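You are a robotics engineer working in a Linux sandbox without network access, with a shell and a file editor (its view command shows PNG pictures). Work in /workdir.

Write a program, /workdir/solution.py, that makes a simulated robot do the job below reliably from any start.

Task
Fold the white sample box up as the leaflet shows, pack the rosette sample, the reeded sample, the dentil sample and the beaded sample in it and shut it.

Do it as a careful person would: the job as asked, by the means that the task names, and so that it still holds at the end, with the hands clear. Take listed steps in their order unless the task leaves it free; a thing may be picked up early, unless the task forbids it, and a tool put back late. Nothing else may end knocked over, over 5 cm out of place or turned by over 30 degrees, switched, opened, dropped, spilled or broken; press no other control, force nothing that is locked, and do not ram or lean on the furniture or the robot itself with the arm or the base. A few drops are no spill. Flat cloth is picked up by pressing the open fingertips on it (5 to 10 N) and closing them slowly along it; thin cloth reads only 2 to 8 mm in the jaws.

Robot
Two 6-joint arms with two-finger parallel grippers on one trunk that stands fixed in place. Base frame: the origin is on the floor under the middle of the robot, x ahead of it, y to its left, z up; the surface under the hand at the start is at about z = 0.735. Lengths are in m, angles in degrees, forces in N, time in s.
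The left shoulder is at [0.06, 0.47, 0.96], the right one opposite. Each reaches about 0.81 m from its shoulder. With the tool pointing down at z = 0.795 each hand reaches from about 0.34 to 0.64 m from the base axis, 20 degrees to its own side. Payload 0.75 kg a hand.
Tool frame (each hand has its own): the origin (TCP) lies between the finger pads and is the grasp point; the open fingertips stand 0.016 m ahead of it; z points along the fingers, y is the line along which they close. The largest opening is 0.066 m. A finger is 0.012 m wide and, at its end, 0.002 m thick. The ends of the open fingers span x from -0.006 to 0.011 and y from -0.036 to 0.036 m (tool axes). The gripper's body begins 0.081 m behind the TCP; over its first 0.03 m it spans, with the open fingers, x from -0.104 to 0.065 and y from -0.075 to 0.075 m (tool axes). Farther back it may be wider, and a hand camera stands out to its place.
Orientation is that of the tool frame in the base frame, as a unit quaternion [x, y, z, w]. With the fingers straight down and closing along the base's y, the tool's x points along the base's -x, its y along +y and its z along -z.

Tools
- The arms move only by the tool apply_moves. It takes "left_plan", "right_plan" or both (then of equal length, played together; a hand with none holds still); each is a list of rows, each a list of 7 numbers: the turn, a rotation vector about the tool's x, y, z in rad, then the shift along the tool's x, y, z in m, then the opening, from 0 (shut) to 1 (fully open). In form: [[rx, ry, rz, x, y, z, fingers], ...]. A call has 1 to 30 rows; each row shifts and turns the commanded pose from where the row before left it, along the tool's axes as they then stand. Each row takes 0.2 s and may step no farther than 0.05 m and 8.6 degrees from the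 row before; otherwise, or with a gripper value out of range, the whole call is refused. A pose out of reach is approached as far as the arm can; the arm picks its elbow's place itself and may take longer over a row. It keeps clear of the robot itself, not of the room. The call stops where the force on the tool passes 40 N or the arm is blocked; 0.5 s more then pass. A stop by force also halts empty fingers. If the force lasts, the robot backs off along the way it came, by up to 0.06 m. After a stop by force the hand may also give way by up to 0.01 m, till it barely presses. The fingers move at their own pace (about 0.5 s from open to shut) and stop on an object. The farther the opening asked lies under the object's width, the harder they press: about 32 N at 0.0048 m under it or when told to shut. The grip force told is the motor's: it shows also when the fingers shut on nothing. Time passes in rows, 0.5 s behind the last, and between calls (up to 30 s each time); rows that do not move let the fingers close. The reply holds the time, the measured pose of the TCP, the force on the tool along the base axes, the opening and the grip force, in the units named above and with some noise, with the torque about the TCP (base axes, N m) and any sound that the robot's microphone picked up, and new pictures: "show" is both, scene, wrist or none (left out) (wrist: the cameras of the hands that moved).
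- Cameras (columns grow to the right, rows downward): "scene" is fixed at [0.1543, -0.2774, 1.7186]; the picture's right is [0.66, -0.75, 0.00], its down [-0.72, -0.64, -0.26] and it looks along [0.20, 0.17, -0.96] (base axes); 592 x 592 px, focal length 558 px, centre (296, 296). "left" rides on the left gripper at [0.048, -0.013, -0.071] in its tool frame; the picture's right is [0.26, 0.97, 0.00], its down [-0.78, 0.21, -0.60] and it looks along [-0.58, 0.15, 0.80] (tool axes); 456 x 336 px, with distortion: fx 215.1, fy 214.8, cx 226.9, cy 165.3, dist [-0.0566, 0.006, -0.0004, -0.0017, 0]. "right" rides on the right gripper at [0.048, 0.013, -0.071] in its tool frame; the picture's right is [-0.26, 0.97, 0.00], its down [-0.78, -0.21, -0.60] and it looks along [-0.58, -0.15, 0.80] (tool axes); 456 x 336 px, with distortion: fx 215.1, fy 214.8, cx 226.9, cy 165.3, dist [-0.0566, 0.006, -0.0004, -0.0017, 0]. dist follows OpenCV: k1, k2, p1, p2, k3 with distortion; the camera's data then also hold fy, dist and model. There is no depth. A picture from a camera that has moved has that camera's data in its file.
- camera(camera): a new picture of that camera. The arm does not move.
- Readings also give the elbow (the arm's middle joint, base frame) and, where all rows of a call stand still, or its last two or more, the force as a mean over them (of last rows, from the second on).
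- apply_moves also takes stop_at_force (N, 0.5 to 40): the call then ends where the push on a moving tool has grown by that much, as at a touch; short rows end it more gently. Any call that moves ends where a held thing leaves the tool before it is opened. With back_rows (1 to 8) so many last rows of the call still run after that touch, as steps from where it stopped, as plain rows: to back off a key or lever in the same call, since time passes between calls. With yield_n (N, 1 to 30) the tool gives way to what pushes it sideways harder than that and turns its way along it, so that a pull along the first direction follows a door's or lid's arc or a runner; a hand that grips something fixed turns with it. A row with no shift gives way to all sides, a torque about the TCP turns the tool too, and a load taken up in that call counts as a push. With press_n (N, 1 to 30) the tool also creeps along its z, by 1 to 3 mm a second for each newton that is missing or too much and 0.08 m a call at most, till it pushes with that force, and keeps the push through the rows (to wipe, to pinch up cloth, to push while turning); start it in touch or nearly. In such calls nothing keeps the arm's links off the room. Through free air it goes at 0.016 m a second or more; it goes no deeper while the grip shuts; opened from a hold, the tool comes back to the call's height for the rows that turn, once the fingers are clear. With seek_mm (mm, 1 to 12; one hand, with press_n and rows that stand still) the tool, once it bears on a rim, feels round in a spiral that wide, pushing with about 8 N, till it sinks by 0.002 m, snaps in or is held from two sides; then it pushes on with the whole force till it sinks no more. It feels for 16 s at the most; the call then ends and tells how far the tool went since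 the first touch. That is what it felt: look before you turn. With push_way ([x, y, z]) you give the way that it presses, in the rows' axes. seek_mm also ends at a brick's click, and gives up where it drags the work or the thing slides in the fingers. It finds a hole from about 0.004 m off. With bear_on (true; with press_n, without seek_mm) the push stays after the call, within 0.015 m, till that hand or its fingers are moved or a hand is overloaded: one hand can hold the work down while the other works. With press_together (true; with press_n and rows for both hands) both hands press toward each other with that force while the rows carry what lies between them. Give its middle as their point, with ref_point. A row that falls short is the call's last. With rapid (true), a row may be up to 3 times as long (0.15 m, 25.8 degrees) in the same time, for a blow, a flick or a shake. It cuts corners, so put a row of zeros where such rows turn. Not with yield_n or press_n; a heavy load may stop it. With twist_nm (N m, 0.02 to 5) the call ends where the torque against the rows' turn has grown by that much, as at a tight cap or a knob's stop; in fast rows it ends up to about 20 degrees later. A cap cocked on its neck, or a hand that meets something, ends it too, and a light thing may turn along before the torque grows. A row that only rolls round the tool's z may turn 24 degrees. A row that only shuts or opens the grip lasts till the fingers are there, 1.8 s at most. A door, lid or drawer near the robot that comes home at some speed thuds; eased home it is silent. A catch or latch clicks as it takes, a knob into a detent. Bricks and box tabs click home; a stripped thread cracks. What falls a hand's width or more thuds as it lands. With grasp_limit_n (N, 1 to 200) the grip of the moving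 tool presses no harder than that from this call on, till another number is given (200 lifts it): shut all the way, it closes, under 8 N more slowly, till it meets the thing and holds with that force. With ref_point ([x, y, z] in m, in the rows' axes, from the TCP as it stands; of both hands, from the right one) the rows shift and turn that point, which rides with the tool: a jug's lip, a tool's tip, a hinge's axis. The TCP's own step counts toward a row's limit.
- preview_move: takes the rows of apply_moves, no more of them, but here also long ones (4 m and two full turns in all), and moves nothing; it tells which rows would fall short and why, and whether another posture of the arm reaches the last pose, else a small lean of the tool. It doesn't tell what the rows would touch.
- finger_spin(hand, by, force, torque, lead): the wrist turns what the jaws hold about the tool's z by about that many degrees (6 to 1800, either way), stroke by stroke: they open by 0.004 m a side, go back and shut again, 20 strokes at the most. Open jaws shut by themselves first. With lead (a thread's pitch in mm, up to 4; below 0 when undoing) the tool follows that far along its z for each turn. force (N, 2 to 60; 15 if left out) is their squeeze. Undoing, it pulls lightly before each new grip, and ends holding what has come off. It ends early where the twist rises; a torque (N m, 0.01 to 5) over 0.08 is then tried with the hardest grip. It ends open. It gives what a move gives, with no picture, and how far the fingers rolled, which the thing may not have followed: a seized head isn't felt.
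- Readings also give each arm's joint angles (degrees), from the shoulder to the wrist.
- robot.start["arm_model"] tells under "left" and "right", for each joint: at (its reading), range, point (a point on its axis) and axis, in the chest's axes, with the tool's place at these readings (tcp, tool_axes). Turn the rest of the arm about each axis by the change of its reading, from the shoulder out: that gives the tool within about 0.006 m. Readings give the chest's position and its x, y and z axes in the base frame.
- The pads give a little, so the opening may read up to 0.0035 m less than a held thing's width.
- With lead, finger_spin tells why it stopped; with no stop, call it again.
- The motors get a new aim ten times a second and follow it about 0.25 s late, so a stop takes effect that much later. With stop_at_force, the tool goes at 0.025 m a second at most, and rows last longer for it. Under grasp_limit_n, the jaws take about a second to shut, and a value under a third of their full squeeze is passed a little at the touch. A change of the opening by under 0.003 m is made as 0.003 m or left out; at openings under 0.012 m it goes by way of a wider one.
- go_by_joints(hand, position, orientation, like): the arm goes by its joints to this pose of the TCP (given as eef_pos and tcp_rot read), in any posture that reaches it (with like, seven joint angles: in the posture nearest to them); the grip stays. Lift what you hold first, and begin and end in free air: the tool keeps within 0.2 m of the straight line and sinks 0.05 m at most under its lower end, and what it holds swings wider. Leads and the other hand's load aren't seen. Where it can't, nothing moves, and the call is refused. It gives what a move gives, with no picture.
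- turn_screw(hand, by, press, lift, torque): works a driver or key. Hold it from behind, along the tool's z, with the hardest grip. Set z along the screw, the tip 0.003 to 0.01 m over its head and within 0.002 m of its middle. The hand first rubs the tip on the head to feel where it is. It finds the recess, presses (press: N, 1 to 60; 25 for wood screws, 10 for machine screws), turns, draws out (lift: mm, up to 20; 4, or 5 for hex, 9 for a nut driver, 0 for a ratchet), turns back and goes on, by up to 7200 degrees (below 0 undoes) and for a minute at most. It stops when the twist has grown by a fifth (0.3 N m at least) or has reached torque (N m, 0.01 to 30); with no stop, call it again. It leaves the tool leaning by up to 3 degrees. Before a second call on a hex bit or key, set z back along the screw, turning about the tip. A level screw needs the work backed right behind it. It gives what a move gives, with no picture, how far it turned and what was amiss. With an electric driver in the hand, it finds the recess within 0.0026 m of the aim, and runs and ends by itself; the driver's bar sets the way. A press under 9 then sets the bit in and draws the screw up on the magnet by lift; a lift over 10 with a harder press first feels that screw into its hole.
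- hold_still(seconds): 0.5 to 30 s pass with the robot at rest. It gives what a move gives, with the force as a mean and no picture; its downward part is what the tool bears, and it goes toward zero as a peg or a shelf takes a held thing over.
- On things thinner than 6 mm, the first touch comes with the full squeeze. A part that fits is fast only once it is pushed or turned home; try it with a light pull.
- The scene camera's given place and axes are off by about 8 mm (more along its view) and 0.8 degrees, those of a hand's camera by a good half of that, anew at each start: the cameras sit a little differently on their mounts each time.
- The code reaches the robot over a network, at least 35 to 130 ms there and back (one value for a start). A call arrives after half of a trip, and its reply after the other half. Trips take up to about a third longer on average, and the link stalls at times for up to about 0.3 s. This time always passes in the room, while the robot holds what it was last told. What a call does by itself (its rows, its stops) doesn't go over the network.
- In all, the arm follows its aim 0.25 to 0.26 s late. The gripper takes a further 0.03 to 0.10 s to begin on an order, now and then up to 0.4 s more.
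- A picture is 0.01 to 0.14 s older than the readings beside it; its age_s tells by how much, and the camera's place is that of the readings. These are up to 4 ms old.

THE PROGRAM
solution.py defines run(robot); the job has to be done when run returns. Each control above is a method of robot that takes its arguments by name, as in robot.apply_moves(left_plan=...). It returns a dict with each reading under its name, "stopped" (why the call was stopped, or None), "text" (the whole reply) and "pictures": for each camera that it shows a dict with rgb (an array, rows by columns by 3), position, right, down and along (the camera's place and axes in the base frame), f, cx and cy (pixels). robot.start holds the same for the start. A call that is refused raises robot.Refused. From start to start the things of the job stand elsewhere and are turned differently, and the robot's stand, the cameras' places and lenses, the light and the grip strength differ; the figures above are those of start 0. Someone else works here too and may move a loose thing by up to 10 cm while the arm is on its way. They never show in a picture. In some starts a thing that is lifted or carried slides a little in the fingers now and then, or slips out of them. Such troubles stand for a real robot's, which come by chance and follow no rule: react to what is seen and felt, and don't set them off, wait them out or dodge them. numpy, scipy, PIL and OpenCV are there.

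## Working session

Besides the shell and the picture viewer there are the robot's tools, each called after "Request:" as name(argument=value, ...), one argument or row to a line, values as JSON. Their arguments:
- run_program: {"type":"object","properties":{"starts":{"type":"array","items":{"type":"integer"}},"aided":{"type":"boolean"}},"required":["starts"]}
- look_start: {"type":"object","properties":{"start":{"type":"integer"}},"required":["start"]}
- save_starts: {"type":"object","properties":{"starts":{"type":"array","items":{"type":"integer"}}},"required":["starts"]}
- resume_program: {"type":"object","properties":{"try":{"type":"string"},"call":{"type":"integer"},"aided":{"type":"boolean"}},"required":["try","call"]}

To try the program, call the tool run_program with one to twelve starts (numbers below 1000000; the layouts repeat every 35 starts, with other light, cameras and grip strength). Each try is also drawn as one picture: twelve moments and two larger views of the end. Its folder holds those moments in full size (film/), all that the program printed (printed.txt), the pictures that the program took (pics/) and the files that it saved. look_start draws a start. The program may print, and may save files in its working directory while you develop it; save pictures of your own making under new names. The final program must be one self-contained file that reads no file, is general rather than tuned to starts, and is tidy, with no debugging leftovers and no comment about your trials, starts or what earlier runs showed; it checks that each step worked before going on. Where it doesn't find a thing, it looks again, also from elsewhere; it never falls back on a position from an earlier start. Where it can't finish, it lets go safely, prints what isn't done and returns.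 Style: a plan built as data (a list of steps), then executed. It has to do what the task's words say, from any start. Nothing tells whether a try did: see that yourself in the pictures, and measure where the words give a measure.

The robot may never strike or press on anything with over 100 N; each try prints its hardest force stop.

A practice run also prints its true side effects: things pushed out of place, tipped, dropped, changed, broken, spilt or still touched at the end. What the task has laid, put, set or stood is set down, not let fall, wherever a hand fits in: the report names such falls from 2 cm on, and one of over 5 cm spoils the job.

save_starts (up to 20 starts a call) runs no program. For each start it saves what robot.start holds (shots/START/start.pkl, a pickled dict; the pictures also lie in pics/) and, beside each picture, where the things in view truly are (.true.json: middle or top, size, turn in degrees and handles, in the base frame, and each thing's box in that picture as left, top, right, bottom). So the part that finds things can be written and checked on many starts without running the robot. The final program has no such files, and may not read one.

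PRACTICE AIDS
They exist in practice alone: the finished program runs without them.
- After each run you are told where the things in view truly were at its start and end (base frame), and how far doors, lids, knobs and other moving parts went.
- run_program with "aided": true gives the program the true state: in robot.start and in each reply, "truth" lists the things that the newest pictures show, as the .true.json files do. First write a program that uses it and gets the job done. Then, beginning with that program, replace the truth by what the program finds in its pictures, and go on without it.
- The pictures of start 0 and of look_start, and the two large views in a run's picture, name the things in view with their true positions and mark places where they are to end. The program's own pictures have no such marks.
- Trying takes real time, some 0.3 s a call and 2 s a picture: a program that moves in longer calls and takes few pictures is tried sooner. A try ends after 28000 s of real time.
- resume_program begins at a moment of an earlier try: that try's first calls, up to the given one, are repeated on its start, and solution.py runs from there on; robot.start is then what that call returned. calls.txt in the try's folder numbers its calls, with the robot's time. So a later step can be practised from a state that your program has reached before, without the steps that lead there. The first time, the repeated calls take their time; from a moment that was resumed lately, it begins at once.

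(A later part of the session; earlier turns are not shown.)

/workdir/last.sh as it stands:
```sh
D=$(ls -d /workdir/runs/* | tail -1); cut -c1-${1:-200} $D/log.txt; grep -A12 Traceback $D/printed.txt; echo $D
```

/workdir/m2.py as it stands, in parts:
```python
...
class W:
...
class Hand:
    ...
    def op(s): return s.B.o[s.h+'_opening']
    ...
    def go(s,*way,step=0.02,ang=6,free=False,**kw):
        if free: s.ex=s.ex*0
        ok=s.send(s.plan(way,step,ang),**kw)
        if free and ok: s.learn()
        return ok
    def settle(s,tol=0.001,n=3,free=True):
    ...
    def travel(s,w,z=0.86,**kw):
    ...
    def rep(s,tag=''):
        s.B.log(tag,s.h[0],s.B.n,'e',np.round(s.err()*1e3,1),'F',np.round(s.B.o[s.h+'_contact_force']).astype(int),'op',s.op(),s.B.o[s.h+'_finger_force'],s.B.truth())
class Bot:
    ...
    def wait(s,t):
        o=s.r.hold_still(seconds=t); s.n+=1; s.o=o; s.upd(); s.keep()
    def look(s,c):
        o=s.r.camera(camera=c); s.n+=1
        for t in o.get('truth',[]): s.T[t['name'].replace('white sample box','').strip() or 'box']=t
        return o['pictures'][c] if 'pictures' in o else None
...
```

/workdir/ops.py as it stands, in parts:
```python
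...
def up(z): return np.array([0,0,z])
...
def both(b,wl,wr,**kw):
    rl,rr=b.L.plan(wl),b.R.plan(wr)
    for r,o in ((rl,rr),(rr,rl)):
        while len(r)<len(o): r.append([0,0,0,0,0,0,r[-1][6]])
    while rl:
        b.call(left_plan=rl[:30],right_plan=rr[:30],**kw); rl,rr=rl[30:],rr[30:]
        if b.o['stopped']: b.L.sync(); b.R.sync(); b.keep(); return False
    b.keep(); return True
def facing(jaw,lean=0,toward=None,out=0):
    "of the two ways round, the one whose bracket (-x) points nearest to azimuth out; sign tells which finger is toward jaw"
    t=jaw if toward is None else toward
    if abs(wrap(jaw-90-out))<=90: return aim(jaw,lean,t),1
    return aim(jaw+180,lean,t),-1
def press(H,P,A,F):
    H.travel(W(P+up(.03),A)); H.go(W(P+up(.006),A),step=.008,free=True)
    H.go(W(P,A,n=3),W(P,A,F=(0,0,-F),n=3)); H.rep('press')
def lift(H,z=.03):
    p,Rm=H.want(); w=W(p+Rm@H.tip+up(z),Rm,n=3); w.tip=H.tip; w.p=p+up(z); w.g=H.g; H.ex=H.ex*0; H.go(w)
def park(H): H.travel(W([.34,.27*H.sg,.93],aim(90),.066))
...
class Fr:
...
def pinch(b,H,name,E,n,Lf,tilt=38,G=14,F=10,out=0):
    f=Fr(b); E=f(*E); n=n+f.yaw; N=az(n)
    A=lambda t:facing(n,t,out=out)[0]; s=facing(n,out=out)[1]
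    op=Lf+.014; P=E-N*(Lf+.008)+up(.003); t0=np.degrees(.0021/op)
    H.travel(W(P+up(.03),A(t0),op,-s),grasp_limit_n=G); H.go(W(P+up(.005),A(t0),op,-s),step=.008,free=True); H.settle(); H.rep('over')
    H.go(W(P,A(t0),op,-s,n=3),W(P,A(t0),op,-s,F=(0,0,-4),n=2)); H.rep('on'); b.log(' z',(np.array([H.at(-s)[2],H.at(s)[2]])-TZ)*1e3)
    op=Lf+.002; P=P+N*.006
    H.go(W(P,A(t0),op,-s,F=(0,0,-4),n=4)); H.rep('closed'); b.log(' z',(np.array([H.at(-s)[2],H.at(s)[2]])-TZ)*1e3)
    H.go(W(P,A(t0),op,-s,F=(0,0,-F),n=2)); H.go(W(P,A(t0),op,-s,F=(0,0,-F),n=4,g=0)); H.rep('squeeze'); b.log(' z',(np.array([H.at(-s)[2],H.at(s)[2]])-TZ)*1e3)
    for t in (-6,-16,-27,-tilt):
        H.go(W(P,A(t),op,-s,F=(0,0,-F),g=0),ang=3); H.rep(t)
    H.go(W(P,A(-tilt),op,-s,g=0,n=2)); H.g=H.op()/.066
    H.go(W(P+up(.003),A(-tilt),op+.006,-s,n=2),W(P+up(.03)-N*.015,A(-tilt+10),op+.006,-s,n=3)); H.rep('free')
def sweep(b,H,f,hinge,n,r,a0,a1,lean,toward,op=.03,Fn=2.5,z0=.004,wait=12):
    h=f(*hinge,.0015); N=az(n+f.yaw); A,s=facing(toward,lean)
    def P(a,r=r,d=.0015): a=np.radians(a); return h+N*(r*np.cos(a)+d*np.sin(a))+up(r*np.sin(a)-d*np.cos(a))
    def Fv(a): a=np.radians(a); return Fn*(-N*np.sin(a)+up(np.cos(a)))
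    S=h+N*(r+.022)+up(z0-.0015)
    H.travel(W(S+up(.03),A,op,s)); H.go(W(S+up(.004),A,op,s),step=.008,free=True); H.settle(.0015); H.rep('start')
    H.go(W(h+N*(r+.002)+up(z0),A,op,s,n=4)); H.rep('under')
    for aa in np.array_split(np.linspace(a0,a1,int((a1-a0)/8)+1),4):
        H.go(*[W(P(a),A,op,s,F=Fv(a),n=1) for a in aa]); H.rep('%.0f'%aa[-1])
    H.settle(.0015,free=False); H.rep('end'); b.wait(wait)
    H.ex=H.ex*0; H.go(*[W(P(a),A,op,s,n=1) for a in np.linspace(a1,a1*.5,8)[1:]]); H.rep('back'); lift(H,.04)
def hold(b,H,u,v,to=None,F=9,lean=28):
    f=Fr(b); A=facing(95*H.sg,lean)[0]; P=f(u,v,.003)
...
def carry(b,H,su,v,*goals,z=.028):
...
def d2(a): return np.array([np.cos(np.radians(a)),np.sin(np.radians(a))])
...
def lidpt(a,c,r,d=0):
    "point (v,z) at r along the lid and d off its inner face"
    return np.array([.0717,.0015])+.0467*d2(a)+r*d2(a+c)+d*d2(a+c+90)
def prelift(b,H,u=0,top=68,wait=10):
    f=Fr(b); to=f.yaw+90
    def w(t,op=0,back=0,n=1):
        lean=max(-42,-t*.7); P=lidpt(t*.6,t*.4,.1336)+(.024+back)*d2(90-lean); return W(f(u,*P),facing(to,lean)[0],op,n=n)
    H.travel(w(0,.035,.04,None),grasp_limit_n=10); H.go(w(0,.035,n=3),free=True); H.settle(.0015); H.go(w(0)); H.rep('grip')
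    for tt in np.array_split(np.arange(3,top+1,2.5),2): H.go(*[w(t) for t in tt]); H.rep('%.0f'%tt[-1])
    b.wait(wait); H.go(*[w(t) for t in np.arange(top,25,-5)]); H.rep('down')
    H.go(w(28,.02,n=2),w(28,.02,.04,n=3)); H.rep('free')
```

```bash
cd /workdir; cat > solution.py <<'E'
import sys; sys.path.insert(0,'/workdir')
from ops import *
def run(robot):
    b=Bot(robot,12); L,Rr=b.L,b.R
    lift(L); park(L)
    carry(b,Rr,-1,.04,(.485,0,90)); park(Rr)
    pinch(b,L,'wing',(.1275,.195),0,.0405,tilt=42); park(L)
    hold(b,Rr,0,.19)
    sweep(b,L,Fr(b),(.087,.195),0,.031,16,152,44,90,op=.02)
    park(L); lift(Rr)
    pinch(b,Rr,'wing',(-.1275,.195),180,.0405,tilt=42); park(Rr)
    hold(b,L,0,.19)
    sweep(b,Rr,Fr(b),(-.087,.195),180,.031,16,152,44,-90,op=.02)
    park(Rr); lift(L); park(L)
    carry(b,Rr,-1,.04,(.35,-.06,0)); park(Rr)
    pinch(b,L,'flap',(0,.290),90,.038,tilt=42); park(L)
    hold(b,Rr,0,.17)
    sweep(b,L,Fr(b),(0,.252),90,.029,16,156,44,90,op=.02)
    park(L); lift(Rr); hold(b,Rr,0,.02,F=10)
    prelift(b,L); park(L); b.look('scene')
E
python3 mock.py 12 .353 -.005 2 2>&1 | tail
```

```text
  File "/workdir/m2.py", line 70, in go
    ok=s.send(s.plan(way,step,ang),**kw)
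              ~~~~~~^^^^^^^^^^^^^^
  File "/workdir/m2.py", line 52, in plan
    rows+=s.step(s.ik(a+(b-a)*t-Rm@w.tip,Rm,s.qd),g0+(w.g-g0)*t if w.g else 0,F0+(w.F-F0)*t)
                 ~~~~^^^^^^^^^^^^^^^^^^^^^^^^^^^^
  File "/workdir/m2.py", line 35, in ik
    if e>1e-3 or (q<s.arm.lim[:,0]).any() or (q>s.arm.lim[:,1]).any(): raise Exception(f'unreachable {s.h} {p} {np.degrees(q)} {e}')
                                                                       ^^^^^^^^^^^^^^^^^^^^^^^^^^^^^^^^^^^^^^^^^^^^^^^^^^^^^^^^^^^^^
Exception: unreachable left [0.3535 0.0884 0.9102] [ 60.7356  62.1448  25.8453 -25.731  127.2009  49.3497] 4.7195336813872375e-07
```

```bash
cd /workdir; sed -i 's/lean=max(-42,-t\*.7)/lean=-t*.52/; s/top=68,wait=10/top=60,wait=8/' ops.py; python3 mock.py 12 .353 -.005 2 2>&1 | tail -5 | cut -c1-200
```

```text
mock ok
```

Request:
resume_program(
  try="023_start12",
  call=210,
  aided=true,
)

```text
start 12: the program ran to its end; ended at 766 s after 142 calls; force stops 1, the hardest at 41 N; side effects: sample tray was pushed out of place; sample box is still touched; picture: runs/024_start12/film.png
truly, at the start (base frame, m): white sample box middle [0.343, 0.053, 0.736], turned -99.0 degrees; rosette sample middle [0.308, -0.267, 0.748], turned -66.0 degrees; white sample box inside top [0.344, 0.053, 0.738], turned -99.0 degrees; reeded sample middle [0.344, -0.349, 0.748], turned -62.0 degrees; dentil sample middle [0.384, -0.233, 0.748], turned -71.0 degrees; beaded sample middle [0.421, -0.315, 0.748], turned -63.0 degrees; white sample box right side middle [0.325, -0.061, 0.736], turned to 0.0 degrees (shut 90.0, open 0.0); white sample box right front ear middle [0.228, -0.045, 0.736], turned to -0.0 degrees (shut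 90.0, open 0.0); white sample box front wall middle [0.249, 0.068, 0.736], turned to -0.0 degrees (shut 90.0, open 0.0); white sample box wall top middle [0.222, 0.072, 0.736], turned to -0.0 degrees (shut 90.0, open 0.0); white sample box inner wall middle [0.196, 0.076, 0.736], turned to 0.0 degrees (shut 90.0, open 0.0); white sample box right back ear middle [0.418, -0.076, 0.736], turned to 0.0 degrees (shut 90.0, open 0.0); sample tray middle [0.364, -0.291, 0.741], turned -66.0 degrees; white sample box back wall middle [0.437, 0.038, 0.736], turned to -0.0 degrees (shut 90.0, open 0.0); white sample box left side middle [0.361, 0.167, 0.736], turned to 0.0 degrees (shut 90.0, open 0.0); white sample box left front ear middle [0.265, 0.182, 0.736], turned to -0.0 degrees (shut 90.0, open 0.0)
truly, at the end (base frame, m): white sample box middle [0.351, -0.066, 0.736], turned 0.0 degrees; rosette sample middle [0.346, -0.421, 0.748], turned -66.0 degrees; white sample box inside top [0.351, -0.064, 0.738], turned 0.0 degrees; white sample box inner wall middle [0.351, -0.13, 0.76], turned to 88.3 degrees (shut 90.0, open 0.0); white sample box back wall middle [0.351, 0.028, 0.744], turned to 19.6 degrees (shut 90.0, open 0.0); white sample box right back ear middle [0.416, 0.005, 0.76], turned to 85.9 degrees (shut 90.0, open 0.0); white sample box wall top middle [0.351, -0.134, 0.783], turned to 90.8 degrees (shut 90.0, open 0.0); white sample box left back ear middle [0.286, 0.004, 0.76], turned to 86.8 degrees (shut 90.0, open 0.0); white sample box right side middle [0.443, -0.066, 0.76], turned to 89.5 degrees (shut 90.0, open 0.0); white sample box left side middle [0.259, -0.065, 0.76], turned to 89.2 degrees (shut 90.0, open 0.0); white sample box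 left front ear middle [0.288, -0.134, 0.76], turned to 89.6 degrees (shut 90.0, open 0.0); white sample box lid flap middle [0.351, 0.172, 0.816], turned to 80.8 degrees (shut 90.0, open 0.0); white sample box lid middle [0.351, 0.113, 0.775], turned to 0.2 degrees (shut 90.0, open 0.0); white sample box right lid wing middle [0.439, 0.11, 0.792], turned to 87.9 degrees (shut 90.0, open 0.0); white sample box left lid wing middle [0.265, 0.11, 0.792], turned to 91.6 degrees (shut 90.0, open 0.0); sample tray middle [0.402, -0.445, 0.741], turned -66.0 degrees
truly, parts that move: white sample box right side turns from 90 (shut) to 0 (open) degrees: 0 at the start, 0 to 89.8 on the way, 89.5 at the end; white sample box right front ear turns from 90 (shut) to 0 (open) degrees: -0 at the start, -0 to -0 on the way, -0 at the end; white sample box front wall turns from 90 (shut) to 0 (open) degrees: -0 at the start, -0 to 90.3 on the way, 89.4 at the end; white sample box wall top turns from 90 (shut) to 0 (open) degrees: -0 at the start, -0 to 91.1 on the way, 90.8 at the end; white sample box inner wall turns from 90 (shut) to 0 (open) degrees: 0 at the start, 0 to 103.8 on the way, 88.3 at the end; white sample box right back ear turns from 90 (shut) to 0 (open) degrees: 0 at the start, 0 to 86 on the way, 85.9 at the end; white sample box back wall turns from 90 (shut) to 0 (open) degrees: -0 at the start, -0.7 to 44.8 on the way, 19.6 at the end; white sample box left side turns from 90 (shut) to 0 (open) degrees: 0 at the start, 0 to 89.4 on the way, 89.2 at the end
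```

```bash
cd /workdir; sh last.sh | grep -v '^ z' | sed -E 's/ (rs|ls|rfe|lfe|rbe|lbe|fw|wt|iw)=(8[5-9]|9[0-2])//g' | cut -c1-150
```

```text
restored /workdir/runs/023_start12/state.pkl
grip r 8 e [ 0.1 -0.5 -1.3] F [ 6 15  0] op 0.0025 9.5 | 0.353 -0.004 y2
carried r 10 e [-0.5  0.4 -0.8] F [3 4 5] op 0.0025 9.4 | 0.486 0.001 y90
over l 17 e [ 1.9 -0.  -1.6] F [ 4 -7 -6] op 0.054 0.3 | 0.486 0.001 y90
on l 18 e [ 1.9 -0.   0.7] F [-8 13 15] op 0.0532 0.0 | 0.486 0.001 y90
closed l 19 e [ 1.9 -2.3  0.6] F [-3  2  7] op 0.0437 2.8 | 0.486 0.002 y90
squeeze l 21 e [ 1.9 -1.8  0.2] F [ 1 -3 16] op 0.043 12.7 | 0.486 0.002 y90
-6 l 22 e [ 1.8 -1.3  0.2] F [-7  8 22] op 0.0418 12.7 | 0.486 0.002 y90 rlw=10
-16 l 23 e [2.4 0.1 0.5] F [-6 12 23] op 0.0385 13.6 | 0.486 0.002 y90 rlw=20
-27 l 24 e [ 2.1  0.8 -0.2] F [-8 11 22] op 0.0365 12.2 | 0.486 0.002 y90 rlw=30
-42 l 25 e [ 2.2  1.1 -0.4] F [-11  18  23] op 0.036 12.6 | 0.486 0.002 y90 rlw=46
STOP stopped in row 2 (left hand): the held thing left the tool; the commanded pose is now the measured one
free l 27 e [-0.   6.9 -8.8] F [  8 -20  -6] op 0.0488 0.1 | 0.484 0.001 y90 rlw=18
press r 31 e [-1.9  3.5  0.5] F [ 0 -1 16] op 0.0 14.6 | 0.485 0.002 y90 rlw=18
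start l 36 e [-2.9  2.  -0.6] F [-6  5  4] op 0.0198 0.1 | 0.485 0.002 y90 rlw=18
under l 37 e [-2.4  2.   0.4] F [-5  7  7] op 0.0198 0.0 | 0.485 0.002 y90 rlw=18
48 l 38 e [-2.1  2.3 -0.7] F [ -1   6 -11] op 0.0205 2.6 | 0.485 0.002 y90 rlw=42
88 l 39 e [-1.1  2.2  0.1] F [-6 12  7] op 0.0203 1.1 | 0.485 0.002 y90 rlw=82
120 l 40 e [-0.9  3.  -2.4] F [-6 12  6] op 0.02 1.1 | 0.485 0.002 y90 rlw=115
152 l 41 e [-0.2  3.3 -1.2] F [-3 10 10] op 0.0195 0.1 | 0.485 0.002 y90 rlw=152
end l 43 e [-0.4 -0.2 -0.2] F [ 2 -2 -9] op 0.02 0.5 | 0.485 0.002 y90 rlw=154
back l 45 e [-0.4  1.4 -2.2] F [  6  -9 -10] op 0.0198 0.1 | 0.485 0.002 y90 rlw=88
over r 53 e [ 0.  -0.7 -0.3] F [-1 -1 -8] op 0.0545 0.0 | 0.481 -0.002 y91 rlw=88
on r 54 e [1.5 2.5 0.2] F [-2 -4 10] op 0.0542 0.0 | 0.481 -0.002 y91 rlw=88
closed r 55 e [1.9 1.4 0.2] F [-2 -2  5] op 0.0462 7.7 | 0.481 -0.002 y91 rlw=88
squeeze r 57 e [1.8 0.9 0.1] F [ 0  0 12] op 0.045 14.3 | 0.481 -0.002 y91 rlw=88
-6 r 58 e [2.1 0.5 0.7] F [ -6 -10  20] op 0.043 12.7 | 0.481 -0.002 y91 llw=11 rlw=88
-16 r 59 e [ 1.8 -1.9  0. ] F [-1 -6 19] op 0.0375 12.4 | 0.481 -0.002 y91 llw=21 rlw=88
-27 r 60 e [ 1.7 -2.1 -0.3] F [ -4 -14  18] op 0.0362 12.7 | 0.481 -0.002 y91 llw=31 rlw=88
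-42 r 61 e [ 1.6 -2.4 -1.4] F [ -2 -10  18] op 0.0357 13.6 | 0.481 -0.002 y91 llw=46 rlw=88
STOP stopped in row 2 (right hand): the held thing left the tool; the commanded pose is now the measured one
free r 63 e [ 0.7 -0.2  3.8] F [ 8 20 -6] op 0.048 0.0 | 0.483 0.000 y90 llw=20 rlw=88
press l 67 e [ 2.  -2.8  1.8] F [ 0  6 30] op 0.0 0.0 | 0.486 -0.005 y90 llw=20 rlw=88
start r 72 e [ 0.1  0.8 -0.7] F [-5 -6  8] op 0.0203 0.3 | 0.486 -0.005 y90 llw=20 rlw=88
under r 73 e [ 1.2  0.2 -0.5] F [-5 -6  6] op 0.0203 0.1 | 0.486 -0.005 y90 llw=20 rlw=88
48 r 74 e [ 0.7  0.2 -3. ] F [  1  -4 -15] op 0.021 2.3 | 0.486 -0.005 y90 llw=46 rlw=88
88 r 75 e [ 0.6 -1.6 -3.2] F [ -6 -12   4] op 0.0213 2.7 | 0.486 -0.005 y90 llw=90 rlw=88
120 r 76 e [ 0.3 -0.7 -1.9] F [ -4 -10   9] op 0.0203 0.5 | 0.486 -0.005 y90 llw=126 rlw=88
152 r 77 e [ 0.5 -1.7 -2.9] F [ -5 -10   8] op 0.0203 0.1 | 0.486 -0.005 y90 llw=159 rlw=88
end r 79 e [-0.5 -0.1 -1.2] F [ 6  5 -8] op 0.0203 0.6 | 0.486 -0.005 y90 llw=158 rlw=88
back r 81 e [-0.4  4.   5.1] F [ 7  7 -9] op 0.0203 0.0 | 0.486 -0.005 y90 llw=92 rlw=88
grip r 89 e [ 0.1 -1.1 -1.8] F [-1 -1  5] op 0.0025 9.6 | 0.480 0.000 y89 llw=92 rlw=88
carried r 90 e [ 0.4 -0.7  0.7] F [ -6 -14   3] op 0.0025 9.4 | 0.351 -0.058 y1 t1 llw=92 rlw=88
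over l 97 e [-0.6  0.5  0. ] F [  9  -5 -10] op 0.0522 0.1 | 0.352 -0.058 y0 llw=92 rlw=88
on l 98 e [-1.3 -0.4  0.7] F [ 2 -1 13] op 0.0517 0.1 | 0.352 -0.058 y0 llw=92 rlw=88
closed l 99 e [-2.  -0.9  0.6] F [-1  0  3] op 0.043 6.6 | 0.352 -0.056 y0 llw=92 rlw=88
squeeze l 101 e [-2.2  1.3  0.2] F [ 4 -2 15] op 0.038 13.3 | 0.352 -0.056 y0 llw=92 rlw=88
-6 l 102 e [-1.8  1.5  0.1] F [-10  10  19] op 0.0367 13.1 | 0.352 -0.057 y0 llw=92 rlw=88 lf=10
-16 l 103 e [-1.7  1.6  0.4] F [-8  9 17] op 0.0365 12.8 | 0.352 -0.057 y0 llw=92 rlw=88 lf=20
-27 l 104 e [-2.   1.2  0.4] F [-9 12 16] op 0.0362 13.2 | 0.352 -0.057 y0 llw=92 rlw=88 lf=31
-42 l 105 e [-1.8  1.1  0. ] F [-11  14  18] op 0.0357 12.7 | 0.352 -0.057 y0 llw=92 rlw=88 lf=46
STOP stopped in row 2 (left hand): the held thing left the tool; the commanded pose is now the measured one
free l 107 e [-2.6  2.9 -0.6] F [ 10 -14  -7] op 0.046 0.1 | 0.353 -0.061 y0 llw=92 rlw=88 lf=19
press r 111 e [-0.4  1.   0.7] F [ 9 13 21] op 0.0 17.3 | 0.353 -0.060 y0 llw=92 rlw=88 lf=19
start l 114 e [-0.1  0.2 -0.3] F [-6  2  7] op 0.0198 0.1 | 0.353 -0.060 y0 llw=92 rlw=88 lf=19
under l 115 e [1.1 0.3 0.4] F [-7  4  7] op 0.0198 0.1 | 0.353 -0.060 y0 llw=92 rlw=88 lf=19
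49 l 116 e [-0.3 -0.8 -0.6] F [  3   6 -11] op 0.0208 2.4 | 0.353 -0.060 y0 llw=92 rlw=88 lf=46
90 l 117 e [-0.2 -0.8 -0.2] F [-6  8  1] op 0.0205 1.4 | 0.353 -0.060 y0 llw=92 rlw=88 lf=89
123 l 118 e [-1.6  0.5 -1.4] F [-7 10  8] op 0.02 0.1 | 0.353 -0.060 y0 llw=92 rlw=88 lf=122
156 l 119 e [-1.1  0.6 -1.4] F [-7  9  9] op 0.0198 0.1 | 0.353 -0.060 y0 llw=92 rlw=88 lf=161
end l 121 e [-0.   0.3 -0.7] F [ 8 -2 -8] op 0.0195 0.0 | 0.353 -0.060 y0 llw=92 rlw=88 lf=159
back l 123 e [-5.4 -1.9  4.8] F [ 9 -5 -9] op 0.0198 0.1 | 0.353 -0.060 y0 llw=92 rlw=88 lf=92
press r 129 e [1.1 0.6 0.9] F [-1 -3 27] op 0.0 17.5 | 0.350 -0.066 y0 llw=92 rlw=88 lf=92
grip l 135 e [-2.6  0.6 -0.3] F [ 6 -8  0] op 0.0022 22.5 | 0.350 -0.066 y0 llw=92 rlw=88 lf=88
30 l 136 e [-2.4 -0.5 -1.1] F [-9 12  0] op 0.0025 9.7 | 0.350 -0.066 y0 bw=19 llw=92 l=11 rlw=88 lf=76
60 l 137 e [-1.8  2.2 -0.9] F [-13  24  -1] op 0.0025 9.2 | 0.351 -0.066 y0 bw=45 llw=92 l=12 rlw=88 lf=67
down l 139 e [-1.7  1.4 -2.3] F [ 10 -15  -3] op 0.0025 9.6 | 0.351 -0.066 y0 bw=25 llw=92 l=2 rlw=88 lf=79
free l 140 e [-2.5  0.5 -3.5] F [ 1  1 -8] op 0.0195 0.0 | 0.351 -0.066 y0 bw=20 llw=92 rlw=88 lf=81
/workdir/runs/024_start12
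```

```bash
cd /workdir
cat >> ops.py <<'E'
def lidsweep(b,H,f,K,r=.115,u=0,step=4,F=1.5):
    "K: (back wall, lid, lean)"
    def w(a,c,l,off=0):
        back=108-l; U=lidpt(a,c,r,-.0035)
        if a+c<back: U=lidpt(a,c,.135,-.0035)-(.135-r)*d2(back)
        return W(f(u,*(U-off*d2(a+c+90))),facing(f.yaw+90,l)[0],F=F*(off==0)*(f.R@np.r_[0,d2(a+c+90)]),n=1)
    K=np.array(K,float)
    for k0,k1 in zip(K,K[1:]):
        n=int(max(2,abs(k1[:2].sum()-k0[:2].sum())/step)); H.go(*[w(*(k0+(k1-k0)*t)) for t in np.arange(1,n+1)/n]); H.rep(str(k1))
    return w
def lidstart(b,H,f,a,c,l,r=.115):
    U=lidpt(a,c,.135,-.0035)-(.135-r)*d2(108-l); A=facing(f.yaw+90,l)[0]
    H.travel(W(f(0,U[0]+.06,U[1]),A)); H.go(W(f(0,*U),A),step=.012,free=True); H.rep('start')
E
cat > solution.py <<'E'
import sys; sys.path.insert(0,'/workdir')
from ops import *
def run(robot):
    b=Bot(robot,12); L,Rr=b.L,b.R
    f=Fr(b)
    lidstart(b,L,f,13,0,55); lidsweep(b,L,f,[(13,0,55),(32,14,60),(50,30,60),(64,41,55)],step=2); b.wait(8)
    lidsweep(b,L,f,[(64,41,55),(32,10,60)],F=0); park(L); lift(Rr)
    press(Rr,f(0,-.068,.0502),facing(f.yaw-90,40)[0],8)
    lidstart(b,L,f,32,10,60)
    lidsweep(b,L,f,[(32,10,60),(55,35,55),(70,55,45),(75,70,40),(78,76,35)],step=2)
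    lift(Rr,.012); Rr.go(W(f(0,-.12,.065),facing(f.yaw-90,40)[0]))
    lidsweep(b,L,f,[(78,76,35),(80,80,35),(82,83,35),(85,86,35),(88,88,35),(90,90,35)],step=1)
    L.go(W(f(0,-.043,.0497),facing(f.yaw+90,35)[0],F=(0,0,-10),n=5)); L.rep('press'); b.wait(8); lift(L,.05); L.rep('free'); b.wait(5); L.rep('rest'); b.look('scene')
E
python3 mock.py 12 .351 -.066 0 2>&1 | tail -5 | cut -c1-200; tail -2 runs/024_start12/calls.txt
```

```text
call 1 {'table': 11} ['run:6', 'lidstart:150']
mock ok
351 766.4 s apply_moves
352 766.4 s camera
```

Request:
resume_program(
  try="024_start12",
  call=351,
  aided=true,
)

```text
start 12: the program ran to its end; ended at 855 s after 30 calls; force stops 0; side effects: sample tray was pushed out of place; sample box lid is still touched; picture: runs/025_start12/film.png
truly, at the start (base frame, m): white sample box middle [0.343, 0.053, 0.736], turned -99.0 degrees; rosette sample middle [0.308, -0.267, 0.748], turned -66.0 degrees; white sample box inside top [0.344, 0.053, 0.738], turned -99.0 degrees; reeded sample middle [0.344, -0.349, 0.748], turned -62.0 degrees; dentil sample middle [0.384, -0.233, 0.748], turned -71.0 degrees; beaded sample middle [0.421, -0.315, 0.748], turned -63.0 degrees; white sample box right side middle [0.325, -0.061, 0.736], turned to 0.0 degrees (shut 90.0, open 0.0); white sample box right front ear middle [0.228, -0.045, 0.736], turned to -0.0 degrees (shut 90.0, open 0.0); white sample box front wall middle [0.249, 0.068, 0.736], turned to -0.0 degrees (shut 90.0, open 0.0); white sample box wall top middle [0.222, 0.072, 0.736], turned to -0.0 degrees (shut 90.0, open 0.0); white sample box inner wall middle [0.196, 0.076, 0.736], turned to 0.0 degrees (shut 90.0, open 0.0);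 white sample box right back ear middle [0.418, -0.076, 0.736], turned to 0.0 degrees (shut 90.0, open 0.0); sample tray middle [0.364, -0.291, 0.741], turned -66.0 degrees; white sample box back wall middle [0.437, 0.038, 0.736], turned to -0.0 degrees (shut 90.0, open 0.0); white sample box left side middle [0.361, 0.167, 0.736], turned to 0.0 degrees (shut 90.0, open 0.0); white sample box left front ear middle [0.265, 0.182, 0.736], turned to -0.0 degrees (shut 90.0, open 0.0)
truly, at the end (base frame, m): white sample box middle [0.345, -0.096, 0.736], turned -1.0 degrees; rosette sample middle [0.346, -0.421, 0.748], turned -66.0 degrees; white sample box inside top [0.345, -0.094, 0.738], turned -1.0 degrees; reeded sample middle [0.382, -0.503, 0.748], turned -62.0 degrees; white sample box lid middle [0.345, -0.079, 0.813], turned to 69.8 degrees (shut 90.0, open 0.0); white sample box wall top middle [0.344, -0.164, 0.783], turned to 92.5 degrees (shut 90.0, open 0.0); white sample box lid flap middle [0.344, -0.154, 0.853], turned to -8.8 degrees (shut 90.0, open 0.0); white sample box front wall middle [0.344, -0.168, 0.76], turned to 89.4 degrees (shut 90.0, open 0.0); white sample box inner wall middle [0.344, -0.161, 0.76], turned to 86.6 degrees (shut 90.0, open 0.0); white sample box left lid wing middle [0.258, -0.089, 0.798], turned to 90.7 degrees (shut 90.0, open 0.0); white sample box right lid wing middle [0.433, -0.091, 0.798], turned to 87.8 degrees (shut 90.0, open 0.0); white sample box back wall middle [0.346, -0.022, 0.76], turned to 84.1 degrees (shut 90.0, open 0.0); white sample box left side middle [0.253, -0.095, 0.76], turned to 89.9 degrees (shut 90.0, open 0.0); white sample box right side middle [0.437, -0.097, 0.76], turned to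 89.9 degrees (shut 90.0, open 0.0); white sample box left back ear middle [0.281, -0.027, 0.76], turned to 89.2 degrees (shut 90.0, open 0.0); white sample box right back ear middle [0.411, -0.028, 0.76], turned to 89.2 degrees (shut 90.0, open 0.0)
truly, parts that move: white sample box right side turns from 90 (shut) to 0 (open) degrees: 0 at the start, 0 to 89.9 on the way, 89.9 at the end; white sample box right front ear turns from 90 (shut) to 0 (open) degrees: -0 at the start, -0 to -0 on the way, -0 at the end; white sample box front wall turns from 90 (shut) to 0 (open) degrees: -0 at the start, -0 to 90.5 on the way, 89.4 at the end; white sample box wall top turns from 90 (shut) to 0 (open) degrees: -0 at the start, -0 to 92.5 on the way, 92.5 at the end; white sample box inner wall turns from 90 (shut) to 0 (open) degrees: 0 at the start, 0 to 88.4 on the way, 86.6 at the end; white sample box right back ear turns from 90 (shut) to 0 (open) degrees: 0 at the start, 0 to 89.4 on the way, 89.2 at the end; white sample box back wall turns from 90 (shut) to 0 (open) degrees: -0 at the start, -0.7 to 90.6 on the way, 84.1 at the end; white sample box left side turns from 90 (shut) to 0 (open) degrees: 0 at the start, 0 to 89.9 on the way, 89.9 at the end
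```

```bash
cd /workdir; sh last.sh | grep -v '^ z' | sed -E 's/ (rs|ls|rfe|lfe|rbe|lbe|fw|wt|iw)=(8[5-9]|9[0-2])//g' | cut -c1-150
```

```text
restored /workdir/runs/024_start12/state.pkl
start l 2 e [-4.9 -3.4  5.4] F [-7  4  7] op 0.0 11.9 | 0.351 -0.065 y0 bw=20 llw=92 rlw=88 lf=81
[32. 14. 60.] l 3 e [-6.8 -4.1  7.9] F [ 0  4 -9] op 0.0 12.2 | 0.351 -0.065 y0 bw=40 llw=92 l=7 rlw=88 lf=81
[50. 30. 60.] l 4 e [-9.7 -2.   5.9] F [-9  9  4] op 0.0 11.8 | 0.351 -0.065 y0 bw=66 llw=92 l=9 rlw=88 lf=81
[64. 41. 55.] l 5 e [-9.6 -0.1  2.5] F [-8 10  3] op 0.0 12.4 | 0.351 -0.065 y0 bw=87 llw=92 l=9 rlw=88 lf=81
[32. 10. 60.] l 7 e [-9.  -5.3  5.7] F [ 1 -3  5] op 0.0 12.9 | 0.351 -0.065 y0 bw=43 llw=92 rlw=88 lf=81
press r 12 e [-3.  -0.5 -2.4] F [-3 -2 18] op 0.0 17.4 | 0.345 -0.072 y0 bw=41 llw=92 rlw=88 lf=81
start l 14 e [-8.1 -3.2  4.7] F [-9  5  6] op 0.0 4.1 | 0.345 -0.072 y0 bw=41 llw=92 rlw=88 lf=81
[55. 35. 55.] l 15 e [-9.8 -3.5  2.8] F [-8  9  3] op 0.0 4.0 | 0.345 -0.072 y0 bw=75 llw=92 l=4 rlw=88 lf=81
[70. 55. 45.] l 16 e [-9.2  1.1 -1. ] F [-9 13  3] op 0.0 4.3 | 0.345 -0.072 y0 t1 bw=90 llw=92 l=23 rlw=88 lf=81
[75. 70. 40.] l 17 e [-9.8  1.3 -0.3] F [-8 12  4] op 0.0 4.1 | 0.345 -0.072 y0 bw=90 llw=92 l=48 rlw=88 lf=81
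[78. 76. 35.] l 18 e [-9.7  1.3 -1.7] F [-9 15  4] op 0.0 4.0 | 0.345 -0.072 y0 bw=90 llw=92 l=60 rlw=88 lf=81
[80. 80. 35.] l 21 e [-9.3  1.6 -3.7] F [-9 15  4] op 0.0 3.9 | 0.345 -0.075 y-1 bw=90 llw=92 l=67 rlw=88 lf=84
[82. 83. 35.] l 22 e [-8.7  1.4 -3. ] F [-6  9  6] op 0.0 4.7 | 0.346 -0.077 y-1 bw=90 llw=92 l=73 rlw=88 lf=84
[85. 86. 35.] l 23 e [-6.8  1.2  0.9] F [-5 12  6] op 0.0 4.6 | 0.348 -0.084 y0 bw=90 llw=92 l=77 rlw=88 lf=72
[88. 88. 35.] l 24 e [-6.9  1.2  1.7] F [-9 18  7] op 0.0 4.0 | 0.348 -0.086 y-1 bw=90 llw=92 l=83 rlw=88 lf=51
[90. 90. 35.] l 25 e [-6.3 -0.1  5.3] F [-9 17 12] op 0.0 4.0 | 0.349 -0.089 y-1 bw=91 llw=92 l=86 rlw=88 lf=34
press l 26 e [-5.1  0.   2.2] F [ 12 -14  22] op 0.0 4.4 | 0.349 -0.090 y-1 bw=89 llw=92 l=91 rlw=88 lf=-15
free l 28 e [-8.7  2.7 -9. ] F [ 1  0 -7] op 0.0 4.2 | 0.345 -0.094 y-1 bw=84 llw=91 l=71 rlw=88 lf=-9
rest l 29 e [-9.8  1.2 -6.4] F [ 4 -4 -6] op 0.0 4.1 | 0.345 -0.096 y-1 bw=84 llw=91 l=70 rlw=88 lf=-9
/workdir/runs/025_start12
```

```bash
cd /workdir
cat >> ops.py <<'E'
def close(b,L,Rr,f,a0=35):
    lidstart(b,L,f,a0,0,60); L.settle(.002)
    w=lidsweep(b,L,f,[(a0,0,60),(70,4,55),(89,20,50),(89.5,62,45)],step=2.5,r=.112)
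    L.settle(.002,free=False); L.rep('ajar')
    A=facing(f.yaw-90,55)[0]; T=lambda v,z,**k:W(f(0,v,z),A,**k)
    Rr.go(T(-.070,.0502,n=2)); Rr.go(T(-.085,.062,n=2),T(-.08,.086,n=3),free=True); Rr.settle(.0015); Rr.rep('ready')
    Rr.go(T(-.048,.086,n=8)); Rr.rep('tucked')
    ts=np.linspace(0,1,13)[1:]
    both(b,[w(89.5,62+14*t,45) for t in ts],[T(-.048-.007*t,.086-.030*t,n=1) for t in ts]); L.rep('in'); Rr.rep('in')
    L.go(*[w(89.5,c,45) for c in (77,78,79)]); L.rep('in')
    Rr.go(T(-.075,.064,n=4),T(-.14,.10,n=3)); Rr.rep('away')
    lidsweep(b,L,f,[(89.5,79,45),(90,84,40),(90,89,35)],step=1,r=.112,F=4)
    L.go(W(f(0,-.04,.0497),facing(f.yaw+90,35)[0],F=(0,0,-10),n=5)); L.rep('press'); b.wait(10); lift(L,.05); L.rep('free'); b.wait(5); L.rep('rest'); b.look('scene')
E
cat > solution.py <<'E'
import sys; sys.path.insert(0,'/workdir')
from ops import *
def run(robot):
    b=Bot(robot,12); L,Rr=b.L,b.R
    f=Fr(b); lift(Rr)
    press(Rr,f(0,-.070,.0502),facing(f.yaw-90,55)[0],8)
    close(b,L,Rr,Fr(b))
E
python3 mock.py 12 .351 -.066 0 2>&1 | tail -5 | cut -c1-200
```

```text
mock ok
```

Request:
resume_program(
  try="025_start12",
  call=363,
  aided=true,
)

```text
start 12: the program ran to its end; ended at 870 s after 28 calls; force stops 0; side effects: sample tray was pushed out of place; sample box lid is still touched; picture: runs/026_start12/film.png
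truly, at the start (base frame, m): white sample box middle [0.343, 0.053, 0.736], turned -99.0 degrees; rosette sample middle [0.308, -0.267, 0.748], turned -66.0 degrees; white sample box inside top [0.344, 0.053, 0.738], turned -99.0 degrees; reeded sample middle [0.344, -0.349, 0.748], turned -62.0 degrees; dentil sample middle [0.384, -0.233, 0.748], turned -71.0 degrees; beaded sample middle [0.421, -0.315, 0.748], turned -63.0 degrees; white sample box right side middle [0.325, -0.061, 0.736], turned to 0.0 degrees (shut 90.0, open 0.0); white sample box right front ear middle [0.228, -0.045, 0.736], turned to -0.0 degrees (shut 90.0, open 0.0); white sample box front wall middle [0.249, 0.068, 0.736], turned to -0.0 degrees (shut 90.0, open 0.0); white sample box wall top middle [0.222, 0.072, 0.736], turned to -0.0 degrees (shut 90.0, open 0.0); white sample box inner wall middle [0.196, 0.076, 0.736], turned to 0.0 degrees (shut 90.0, open 0.0); white sample box right back ear middle [0.418, -0.076, 0.736], turned to 0.0 degrees (shut 90.0, open 0.0); sample tray middle [0.364, -0.291, 0.741], turned -66.0 degrees; white sample box back wall middle [0.437, 0.038, 0.736], turned to -0.0 degrees (shut 90.0, open 0.0); white sample box left side middle [0.361, 0.167, 0.736], turned to 0.0 degrees (shut 90.0, open 0.0); white sample box left front ear middle [0.265, 0.182, 0.736], turned to -0.0 degrees (shut 90.0, open 0.0)
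truly, at the end (base frame, m): white sample box middle [0.336, -0.092, 0.736], turned -2.0 degrees; white sample box inside top [0.336, -0.09, 0.738], turned -2.0 degrees; white sample box lid middle [0.336, -0.076, 0.811], turned to 71.3 degrees (shut 90.0, open 0.0); white sample box lid flap middle [0.334, -0.144, 0.82], turned to 92.2 degrees (shut 90.0, open 0.0); white sample box wall top middle [0.334, -0.16, 0.783], turned to 91.7 degrees (shut 90.0, open 0.0); white sample box left lid wing middle [0.249, -0.084, 0.796], turned to 91.4 degrees (shut 90.0, open 0.0); white sample box right lid wing middle [0.423, -0.089, 0.796], turned to 87.8 degrees (shut 90.0, open 0.0); white sample box front wall middle [0.334, -0.164, 0.76], turned to 89.4 degrees (shut 90.0, open 0.0); white sample box back wall middle [0.338, -0.018, 0.76], turned to 84.4 degrees (shut 90.0, open 0.0); white sample box right side middle [0.427, -0.094, 0.76], turned to 89.5 degrees (shut 90.0, open 0.0); white sample box left side middle [0.244, -0.089, 0.76], turned to 89.5 degrees (shut 90.0, open 0.0); white sample box right back ear middle [0.403, -0.025, 0.76], turned to 89.2 degrees (shut 90.0, open 0.0); sample tray middle [0.402, -0.445, 0.741], turned -66.0 degrees
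truly, parts that move: white sample box right side turns from 90 (shut) to 0 (open) degrees: 0 at the start, 0 to 89.5 on the way, 89.5 at the end; white sample box right front ear turns from 90 (shut) to 0 (open) degrees: -0 at the start, -0 to -0 on the way, -0 at the end; white sample box front wall turns from 90 (shut) to 0 (open) degrees: -0 at the start, -0 to 89.4 on the way, 89.4 at the end; white sample box wall top turns from 90 (shut) to 0 (open) degrees: -0 at the start, -0 to 91.8 on the way, 91.7 at the end; white sample box inner wall turns from 90 (shut) to 0 (open) degrees: 0 at the start, 0 to 88.4 on the way, 87.4 at the end; white sample box right back ear turns from 90 (shut) to 0 (open) degrees: 0 at the start, 0 to 90.5 on the way, 89.2 at the end; white sample box back wall turns from 90 (shut) to 0 (open) degrees: -0 at the start, -0 to 90.6 on the way, 84.4 at the end; white sample box left side turns from 90 (shut) to 0 (open) degrees: 0 at the start, 0 to 89.5 on the way, 89.5 at the end
```

```bash
cd /workdir; sh last.sh | grep -v '^ z' | sed -E 's/ (rs|ls|rfe|lfe|rbe|lbe|fw|wt|iw)=(8[5-9]|9[0-2])//g' | cut -c1-150
```

```text
restored /workdir/runs/025_start12/state.pkl
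press r 4 e [-1.6  0.8 -0.6] F [-3 -2 17] op 0.0 17.3 | 0.343 -0.075 y0 bw=39 llw=92 rlw=88 lf=81
start l 6 e [-7.1 -3.7  5.2] F [-9  6  6] op 0.0 3.8 | 0.343 -0.075 y0 bw=39 llw=92 rlw=88 lf=81
[70.  4. 55.] l 8 e [0.2 1.3 1. ] F [-9 10  2] op 0.0 4.6 | 0.343 -0.075 y0 bw=69 llw=92 l=3 rlw=88 lf=81
[89. 20. 50.] l 9 e [ 2.7  2.6 -0.9] F [-10  12   2] op 0.0 4.4 | 0.343 -0.075 y0 bw=90 llw=92 l=15 rlw=88 lf=81
[89.5 62.  45. ] l 10 e [ 1.4  3.  -3.9] F [-7 14  5] op 0.0 4.1 | 0.343 -0.075 y0 bw=90 llw=92 l=61 rlw=88 lf=81
ajar l 12 e [-0.8 -0.1  0.3] F [-2  4 -5] op 0.0 4.1 | 0.343 -0.075 y0 bw=90 llw=92 l=60 rlw=88 lf=81
ready r 17 e [1.5 0.8 1.2] F [-1 -1 -9] op 0.0 17.0 | 0.342 -0.086 y-1 bw=90 llw=92 l=56 rlw=88 lf=81
tucked r 18 e [ 2.6 -4.4 -3.8] F [-6 -8  3] op 0.0 17.1 | 0.343 -0.091 y-1 bw=90 llw=92 l=53 rlw=88 lf=124
in l 19 e [-1.4 -4.8  6.6] F [-8 12  8] op 0.0 3.4 | 0.343 -0.090 y-1 bw=90 llw=92 l=70 rlw=88 lf=130
in r 19 e [-0.9 -2.5 -1.1] F [-2  0  4] op 0.0 16.9 | 0.343 -0.090 y-1 bw=90 llw=92 l=70 rlw=88 lf=130
in l 20 e [-0.5 -4.2  5.1] F [-9 12  8] op 0.0 4.4 | 0.343 -0.089 y-1 bw=90 llw=92 l=74 rlw=88 lf=136
away r 21 e [ 1.2 -1.  -0.8] F [ 8  3 -9] op 0.0 17.4 | 0.343 -0.088 y-1 bw=90 llw=92 l=76 rlw=88 lf=98
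[90. 84. 40.] l 22 e [-2.   3.2 -8.8] F [-9 15  5] op 0.0 3.7 | 0.343 -0.085 y-1 bw=90 llw=92 l=88 rlw=88 lf=92
[90. 89. 35.] l 23 e [-1.9  2.9 -7.2] F [-11  18   7] op 0.0 4.2 | 0.343 -0.085 y-1 bw=90 llw=92 l=92 rlw=88 lf=93
press l 24 e [-0.5  1.6 -3.5] F [ 3 -2 20] op 0.0 4.0 | 0.343 -0.086 y-1 bw=91 llw=92 l=92 rlw=88 lf=93
free l 26 e [-9.4  4.  -8.3] F [ 2 -1 -6] op 0.0 4.1 | 0.336 -0.090 y-2 bw=85 llw=92 l=73 rlw=88 lf=92
rest l 27 e [-8.9  2.9 -4.9] F [ 4 -4 -6] op 0.0 4.2 | 0.336 -0.092 y-2 bw=84 llw=91 l=71 rlw=88 lf=92
/workdir/runs/026_start12
```

```bash
cd /workdir
python3 - <<'E'
s=open('ops.py').read()
s=s.replace("lean=-t*.52; P","lean=27-t; P").replace("top=60,wait=8","top=52,wait=6")
s=s.replace("H.go(*[w(t) for t in np.arange(top,25,-5)]); H.rep('down')\n    H.go(w(28,.02,n=2),w(28,.02,.04,n=3))","H.go(*[w(t) for t in np.arange(top,17,-5)]); H.rep('down')\n    H.go(w(20,.02,n=1)); H.go(w(20,.02,.04,n=3))").replace("P=lidpt(t*.6,t*.4,.1336)","P=lidpt(t*.8,t*.2,.1336)")
s=s.replace("H.g=H.op()/.066\n","H.g=H.op()/.066\n    H.go(W(P,A(-tilt),op+.006,-s,n=1))\n")
s=s.replace("H.rep('back'); lift(H,.04)","H.rep('back')\n    a=a1*.5; H.go(W(P(a,r+.03),A,op,s,n=3),W(P(a,r+.03)+up(.02),A,op,s,n=1))")
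a=s.index('def close(')
s=s[:a]+'''def close(b,L,Rr,f,a0=35):
    lidstart(b,L,f,a0,0,60); L.settle(.002)
    w=lidsweep(b,L,f,[(a0,0,60),(70,4,55),(89,20,50),(89.5,60,45)],step=2.5,r=.112)
    L.settle(.002,free=False); L.rep('ajar')
    A=facing(f.yaw-90,55)[0]; T=lambda v,z,**k:W(f(0,v,z),A,**k)
    Rr.go(T(-.070,.0502,n=2)); Rr.go(T(-.088,.058,n=2),T(-.095,.07,n=2),T(-.09,.088,n=3),free=True); Rr.settle(.0015); Rr.rep('ready')
    f=Fr(b)
    Rr.go(T(-.060,.088,n=8)); Rr.rep('tucked')
    ts=np.linspace(0,1,13)[1:]
    both(b,[w(89.5,60+16*t,45) for t in ts],[T(-.060-.001*t,.088-.031*t,n=1) for t in ts]); L.rep('in'); Rr.rep('in')
    L.go(*[w(89.5,c,45) for c in (77,78,79)]); L.rep('in')
    Rr.go(T(-.075,.064,n=4),T(-.14,.10,n=3)); Rr.rep('away')
    lidsweep(b,L,f,[(89.5,79,45),(90,84,40),(90,89,35)],step=1,r=.112,F=4)
    L.go(W(f(0,-.04,.0497),facing(f.yaw+90,35)[0],F=(0,0,-10),n=5)); L.rep('press'); b.wait(15); lift(L,.02); lift(L,.08); L.rep('free'); b.wait(20); L.rep('rest'); b.look('scene')
'''
open('ops.py','w').write(s)
E
cat > solution.py <<'E'
import sys; sys.path.insert(0,'/workdir')
from ops import *
def run(robot):
    b=Bot(robot,12); L,Rr=b.L,b.R
    sweep(b,L,Fr(b),(0,.252),90,.029,16,102,44,90,op=.02,wait=8)
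    park(L); lift(Rr); hold(b,Rr,0,.02,F=10)
    prelift(b,L); f=Fr(b)
    lidstart(b,L,f,11,0,52); L.settle(.002); lidsweep(b,L,f,[(11,0,52),(40,5,60),(66,8,60),(86,9,55)],step=2); b.wait(6)
    lidsweep(b,L,f,[(86,9,55),(35,0,60)],F=0); park(L); lift(Rr); f=Fr(b)
    press(Rr,f(0,-.070,.0502),facing(f.yaw-90,55)[0],8)
    close(b,L,Rr,Fr(b))
E
python3 mock.py 12 .351 -.066 0 2>&1 | tail -5 | cut -c1-200; sed -n 320,322p runs/024_start12/calls.txt
```

```text
mock ok
320 695.1 s apply_moves
321 697.0 s apply_moves
322 700.8 s apply_moves
```

Request:
resume_program(
  try="024_start12",
  call=321,
  aided=true,
)

```text
start 12: the program ran to its end; ended at 872 s after 64 calls; force stops 0; side effects: sample tray was pushed out of place; sample box flap is still touched; picture: runs/027_start12/film.png
truly, at the start (base frame, m): white sample box middle [0.343, 0.053, 0.736], turned -99.0 degrees; rosette sample middle [0.308, -0.267, 0.748], turned -66.0 degrees; white sample box inside top [0.344, 0.053, 0.738], turned -99.0 degrees; reeded sample middle [0.344, -0.349, 0.748], turned -62.0 degrees; dentil sample middle [0.384, -0.233, 0.748], turned -71.0 degrees; beaded sample middle [0.421, -0.315, 0.748], turned -63.0 degrees; white sample box right side middle [0.325, -0.061, 0.736], turned to 0.0 degrees (shut 90.0, open 0.0); white sample box right front ear middle [0.228, -0.045, 0.736], turned to -0.0 degrees (shut 90.0, open 0.0); white sample box front wall middle [0.249, 0.068, 0.736], turned to -0.0 degrees (shut 90.0, open 0.0); white sample box wall top middle [0.222, 0.072, 0.736], turned to -0.0 degrees (shut 90.0, open 0.0); white sample box inner wall middle [0.196, 0.076, 0.736], turned to 0.0 degrees (shut 90.0, open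 0.0); white sample box right back ear middle [0.418, -0.076, 0.736], turned to 0.0 degrees (shut 90.0, open 0.0); sample tray middle [0.364, -0.291, 0.741], turned -66.0 degrees; white sample box back wall middle [0.437, 0.038, 0.736], turned to -0.0 degrees (shut 90.0, open 0.0); white sample box left side middle [0.361, 0.167, 0.736], turned to 0.0 degrees (shut 90.0, open 0.0); white sample box left front ear middle [0.265, 0.182, 0.736], turned to -0.0 degrees (shut 90.0, open 0.0)
truly, at the end (base frame, m): white sample box middle [0.347, -0.105, 0.736], turned 0.0 degrees; rosette sample middle [0.346, -0.421, 0.748], turned -66.0 degrees; white sample box inside top [0.347, -0.103, 0.738], turned 0.0 degrees; white sample box lid flap middle [0.347, -0.124, 0.894], turned to -8.8 degrees (shut 90.0, open 0.0); white sample box lid middle [0.347, -0.067, 0.83], turned to 58.8 degrees (shut 90.0, open 0.0); white sample box wall top middle [0.347, -0.174, 0.783], turned to 91.0 degrees (shut 90.0, open 0.0); white sample box front wall middle [0.347, -0.177, 0.76], turned to 89.4 degrees (shut 90.0, open 0.0); white sample box inner wall middle [0.347, -0.17, 0.76], turned to 88.1 degrees (shut 90.0, open 0.0); white sample box right lid wing middle [0.435, -0.082, 0.82], turned to 87.8 degrees (shut 90.0, open 0.0); white sample box left lid wing middle [0.26, -0.082, 0.82], turned to 90.5 degrees (shut 90.0, open 0.0); white sample box back wall middle [0.347, -0.027, 0.759], turned to 74.9 degrees (shut 90.0, open 0.0); white sample box right side middle [0.439, -0.105, 0.76], turned to 89.6 degrees (shut 90.0, open 0.0); white sample box left side middle [0.256, -0.105, 0.76], turned to 89.6 degrees (shut 90.0, open 0.0); white sample box right back ear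 middle [0.413, -0.036, 0.76], turned to 88.5 degrees (shut 90.0, open 0.0); white sample box left back ear middle [0.282, -0.036, 0.76], turned to 88.5 degrees (shut 90.0, open 0.0); sample tray middle [0.402, -0.445, 0.741], turned -66.0 degrees
truly, parts that move: white sample box right side turns from 90 (shut) to 0 (open) degrees: 0 at the start, 0 to 89.7 on the way, 89.6 at the end; white sample box right front ear turns from 90 (shut) to 0 (open) degrees: -0 at the start, -0 to -0 on the way, -0 at the end; white sample box front wall turns from 90 (shut) to 0 (open) degrees: -0 at the start, -0 to 90.5 on the way, 89.4 at the end; white sample box wall top turns from 90 (shut) to 0 (open) degrees: -0 at the start, -0 to 91.1 on the way, 91 at the end; white sample box inner wall turns from 90 (shut) to 0 (open) degrees: 0 at the start, 0 to 88.4 on the way, 88.1 at the end; white sample box right back ear turns from 90 (shut) to 0 (open) degrees: 0 at the start, 0 to 90.1 on the way, 88.5 at the end; white sample box back wall turns from 90 (shut) to 0 (open) degrees: -0 at the start, -0.7 to 90.6 on the way, 74.9 at the end; white sample box left side turns from 90 (shut) to 0 (open) degrees: 0 at the start, 0 to 89.6 on the way, 89.6 at the end
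```

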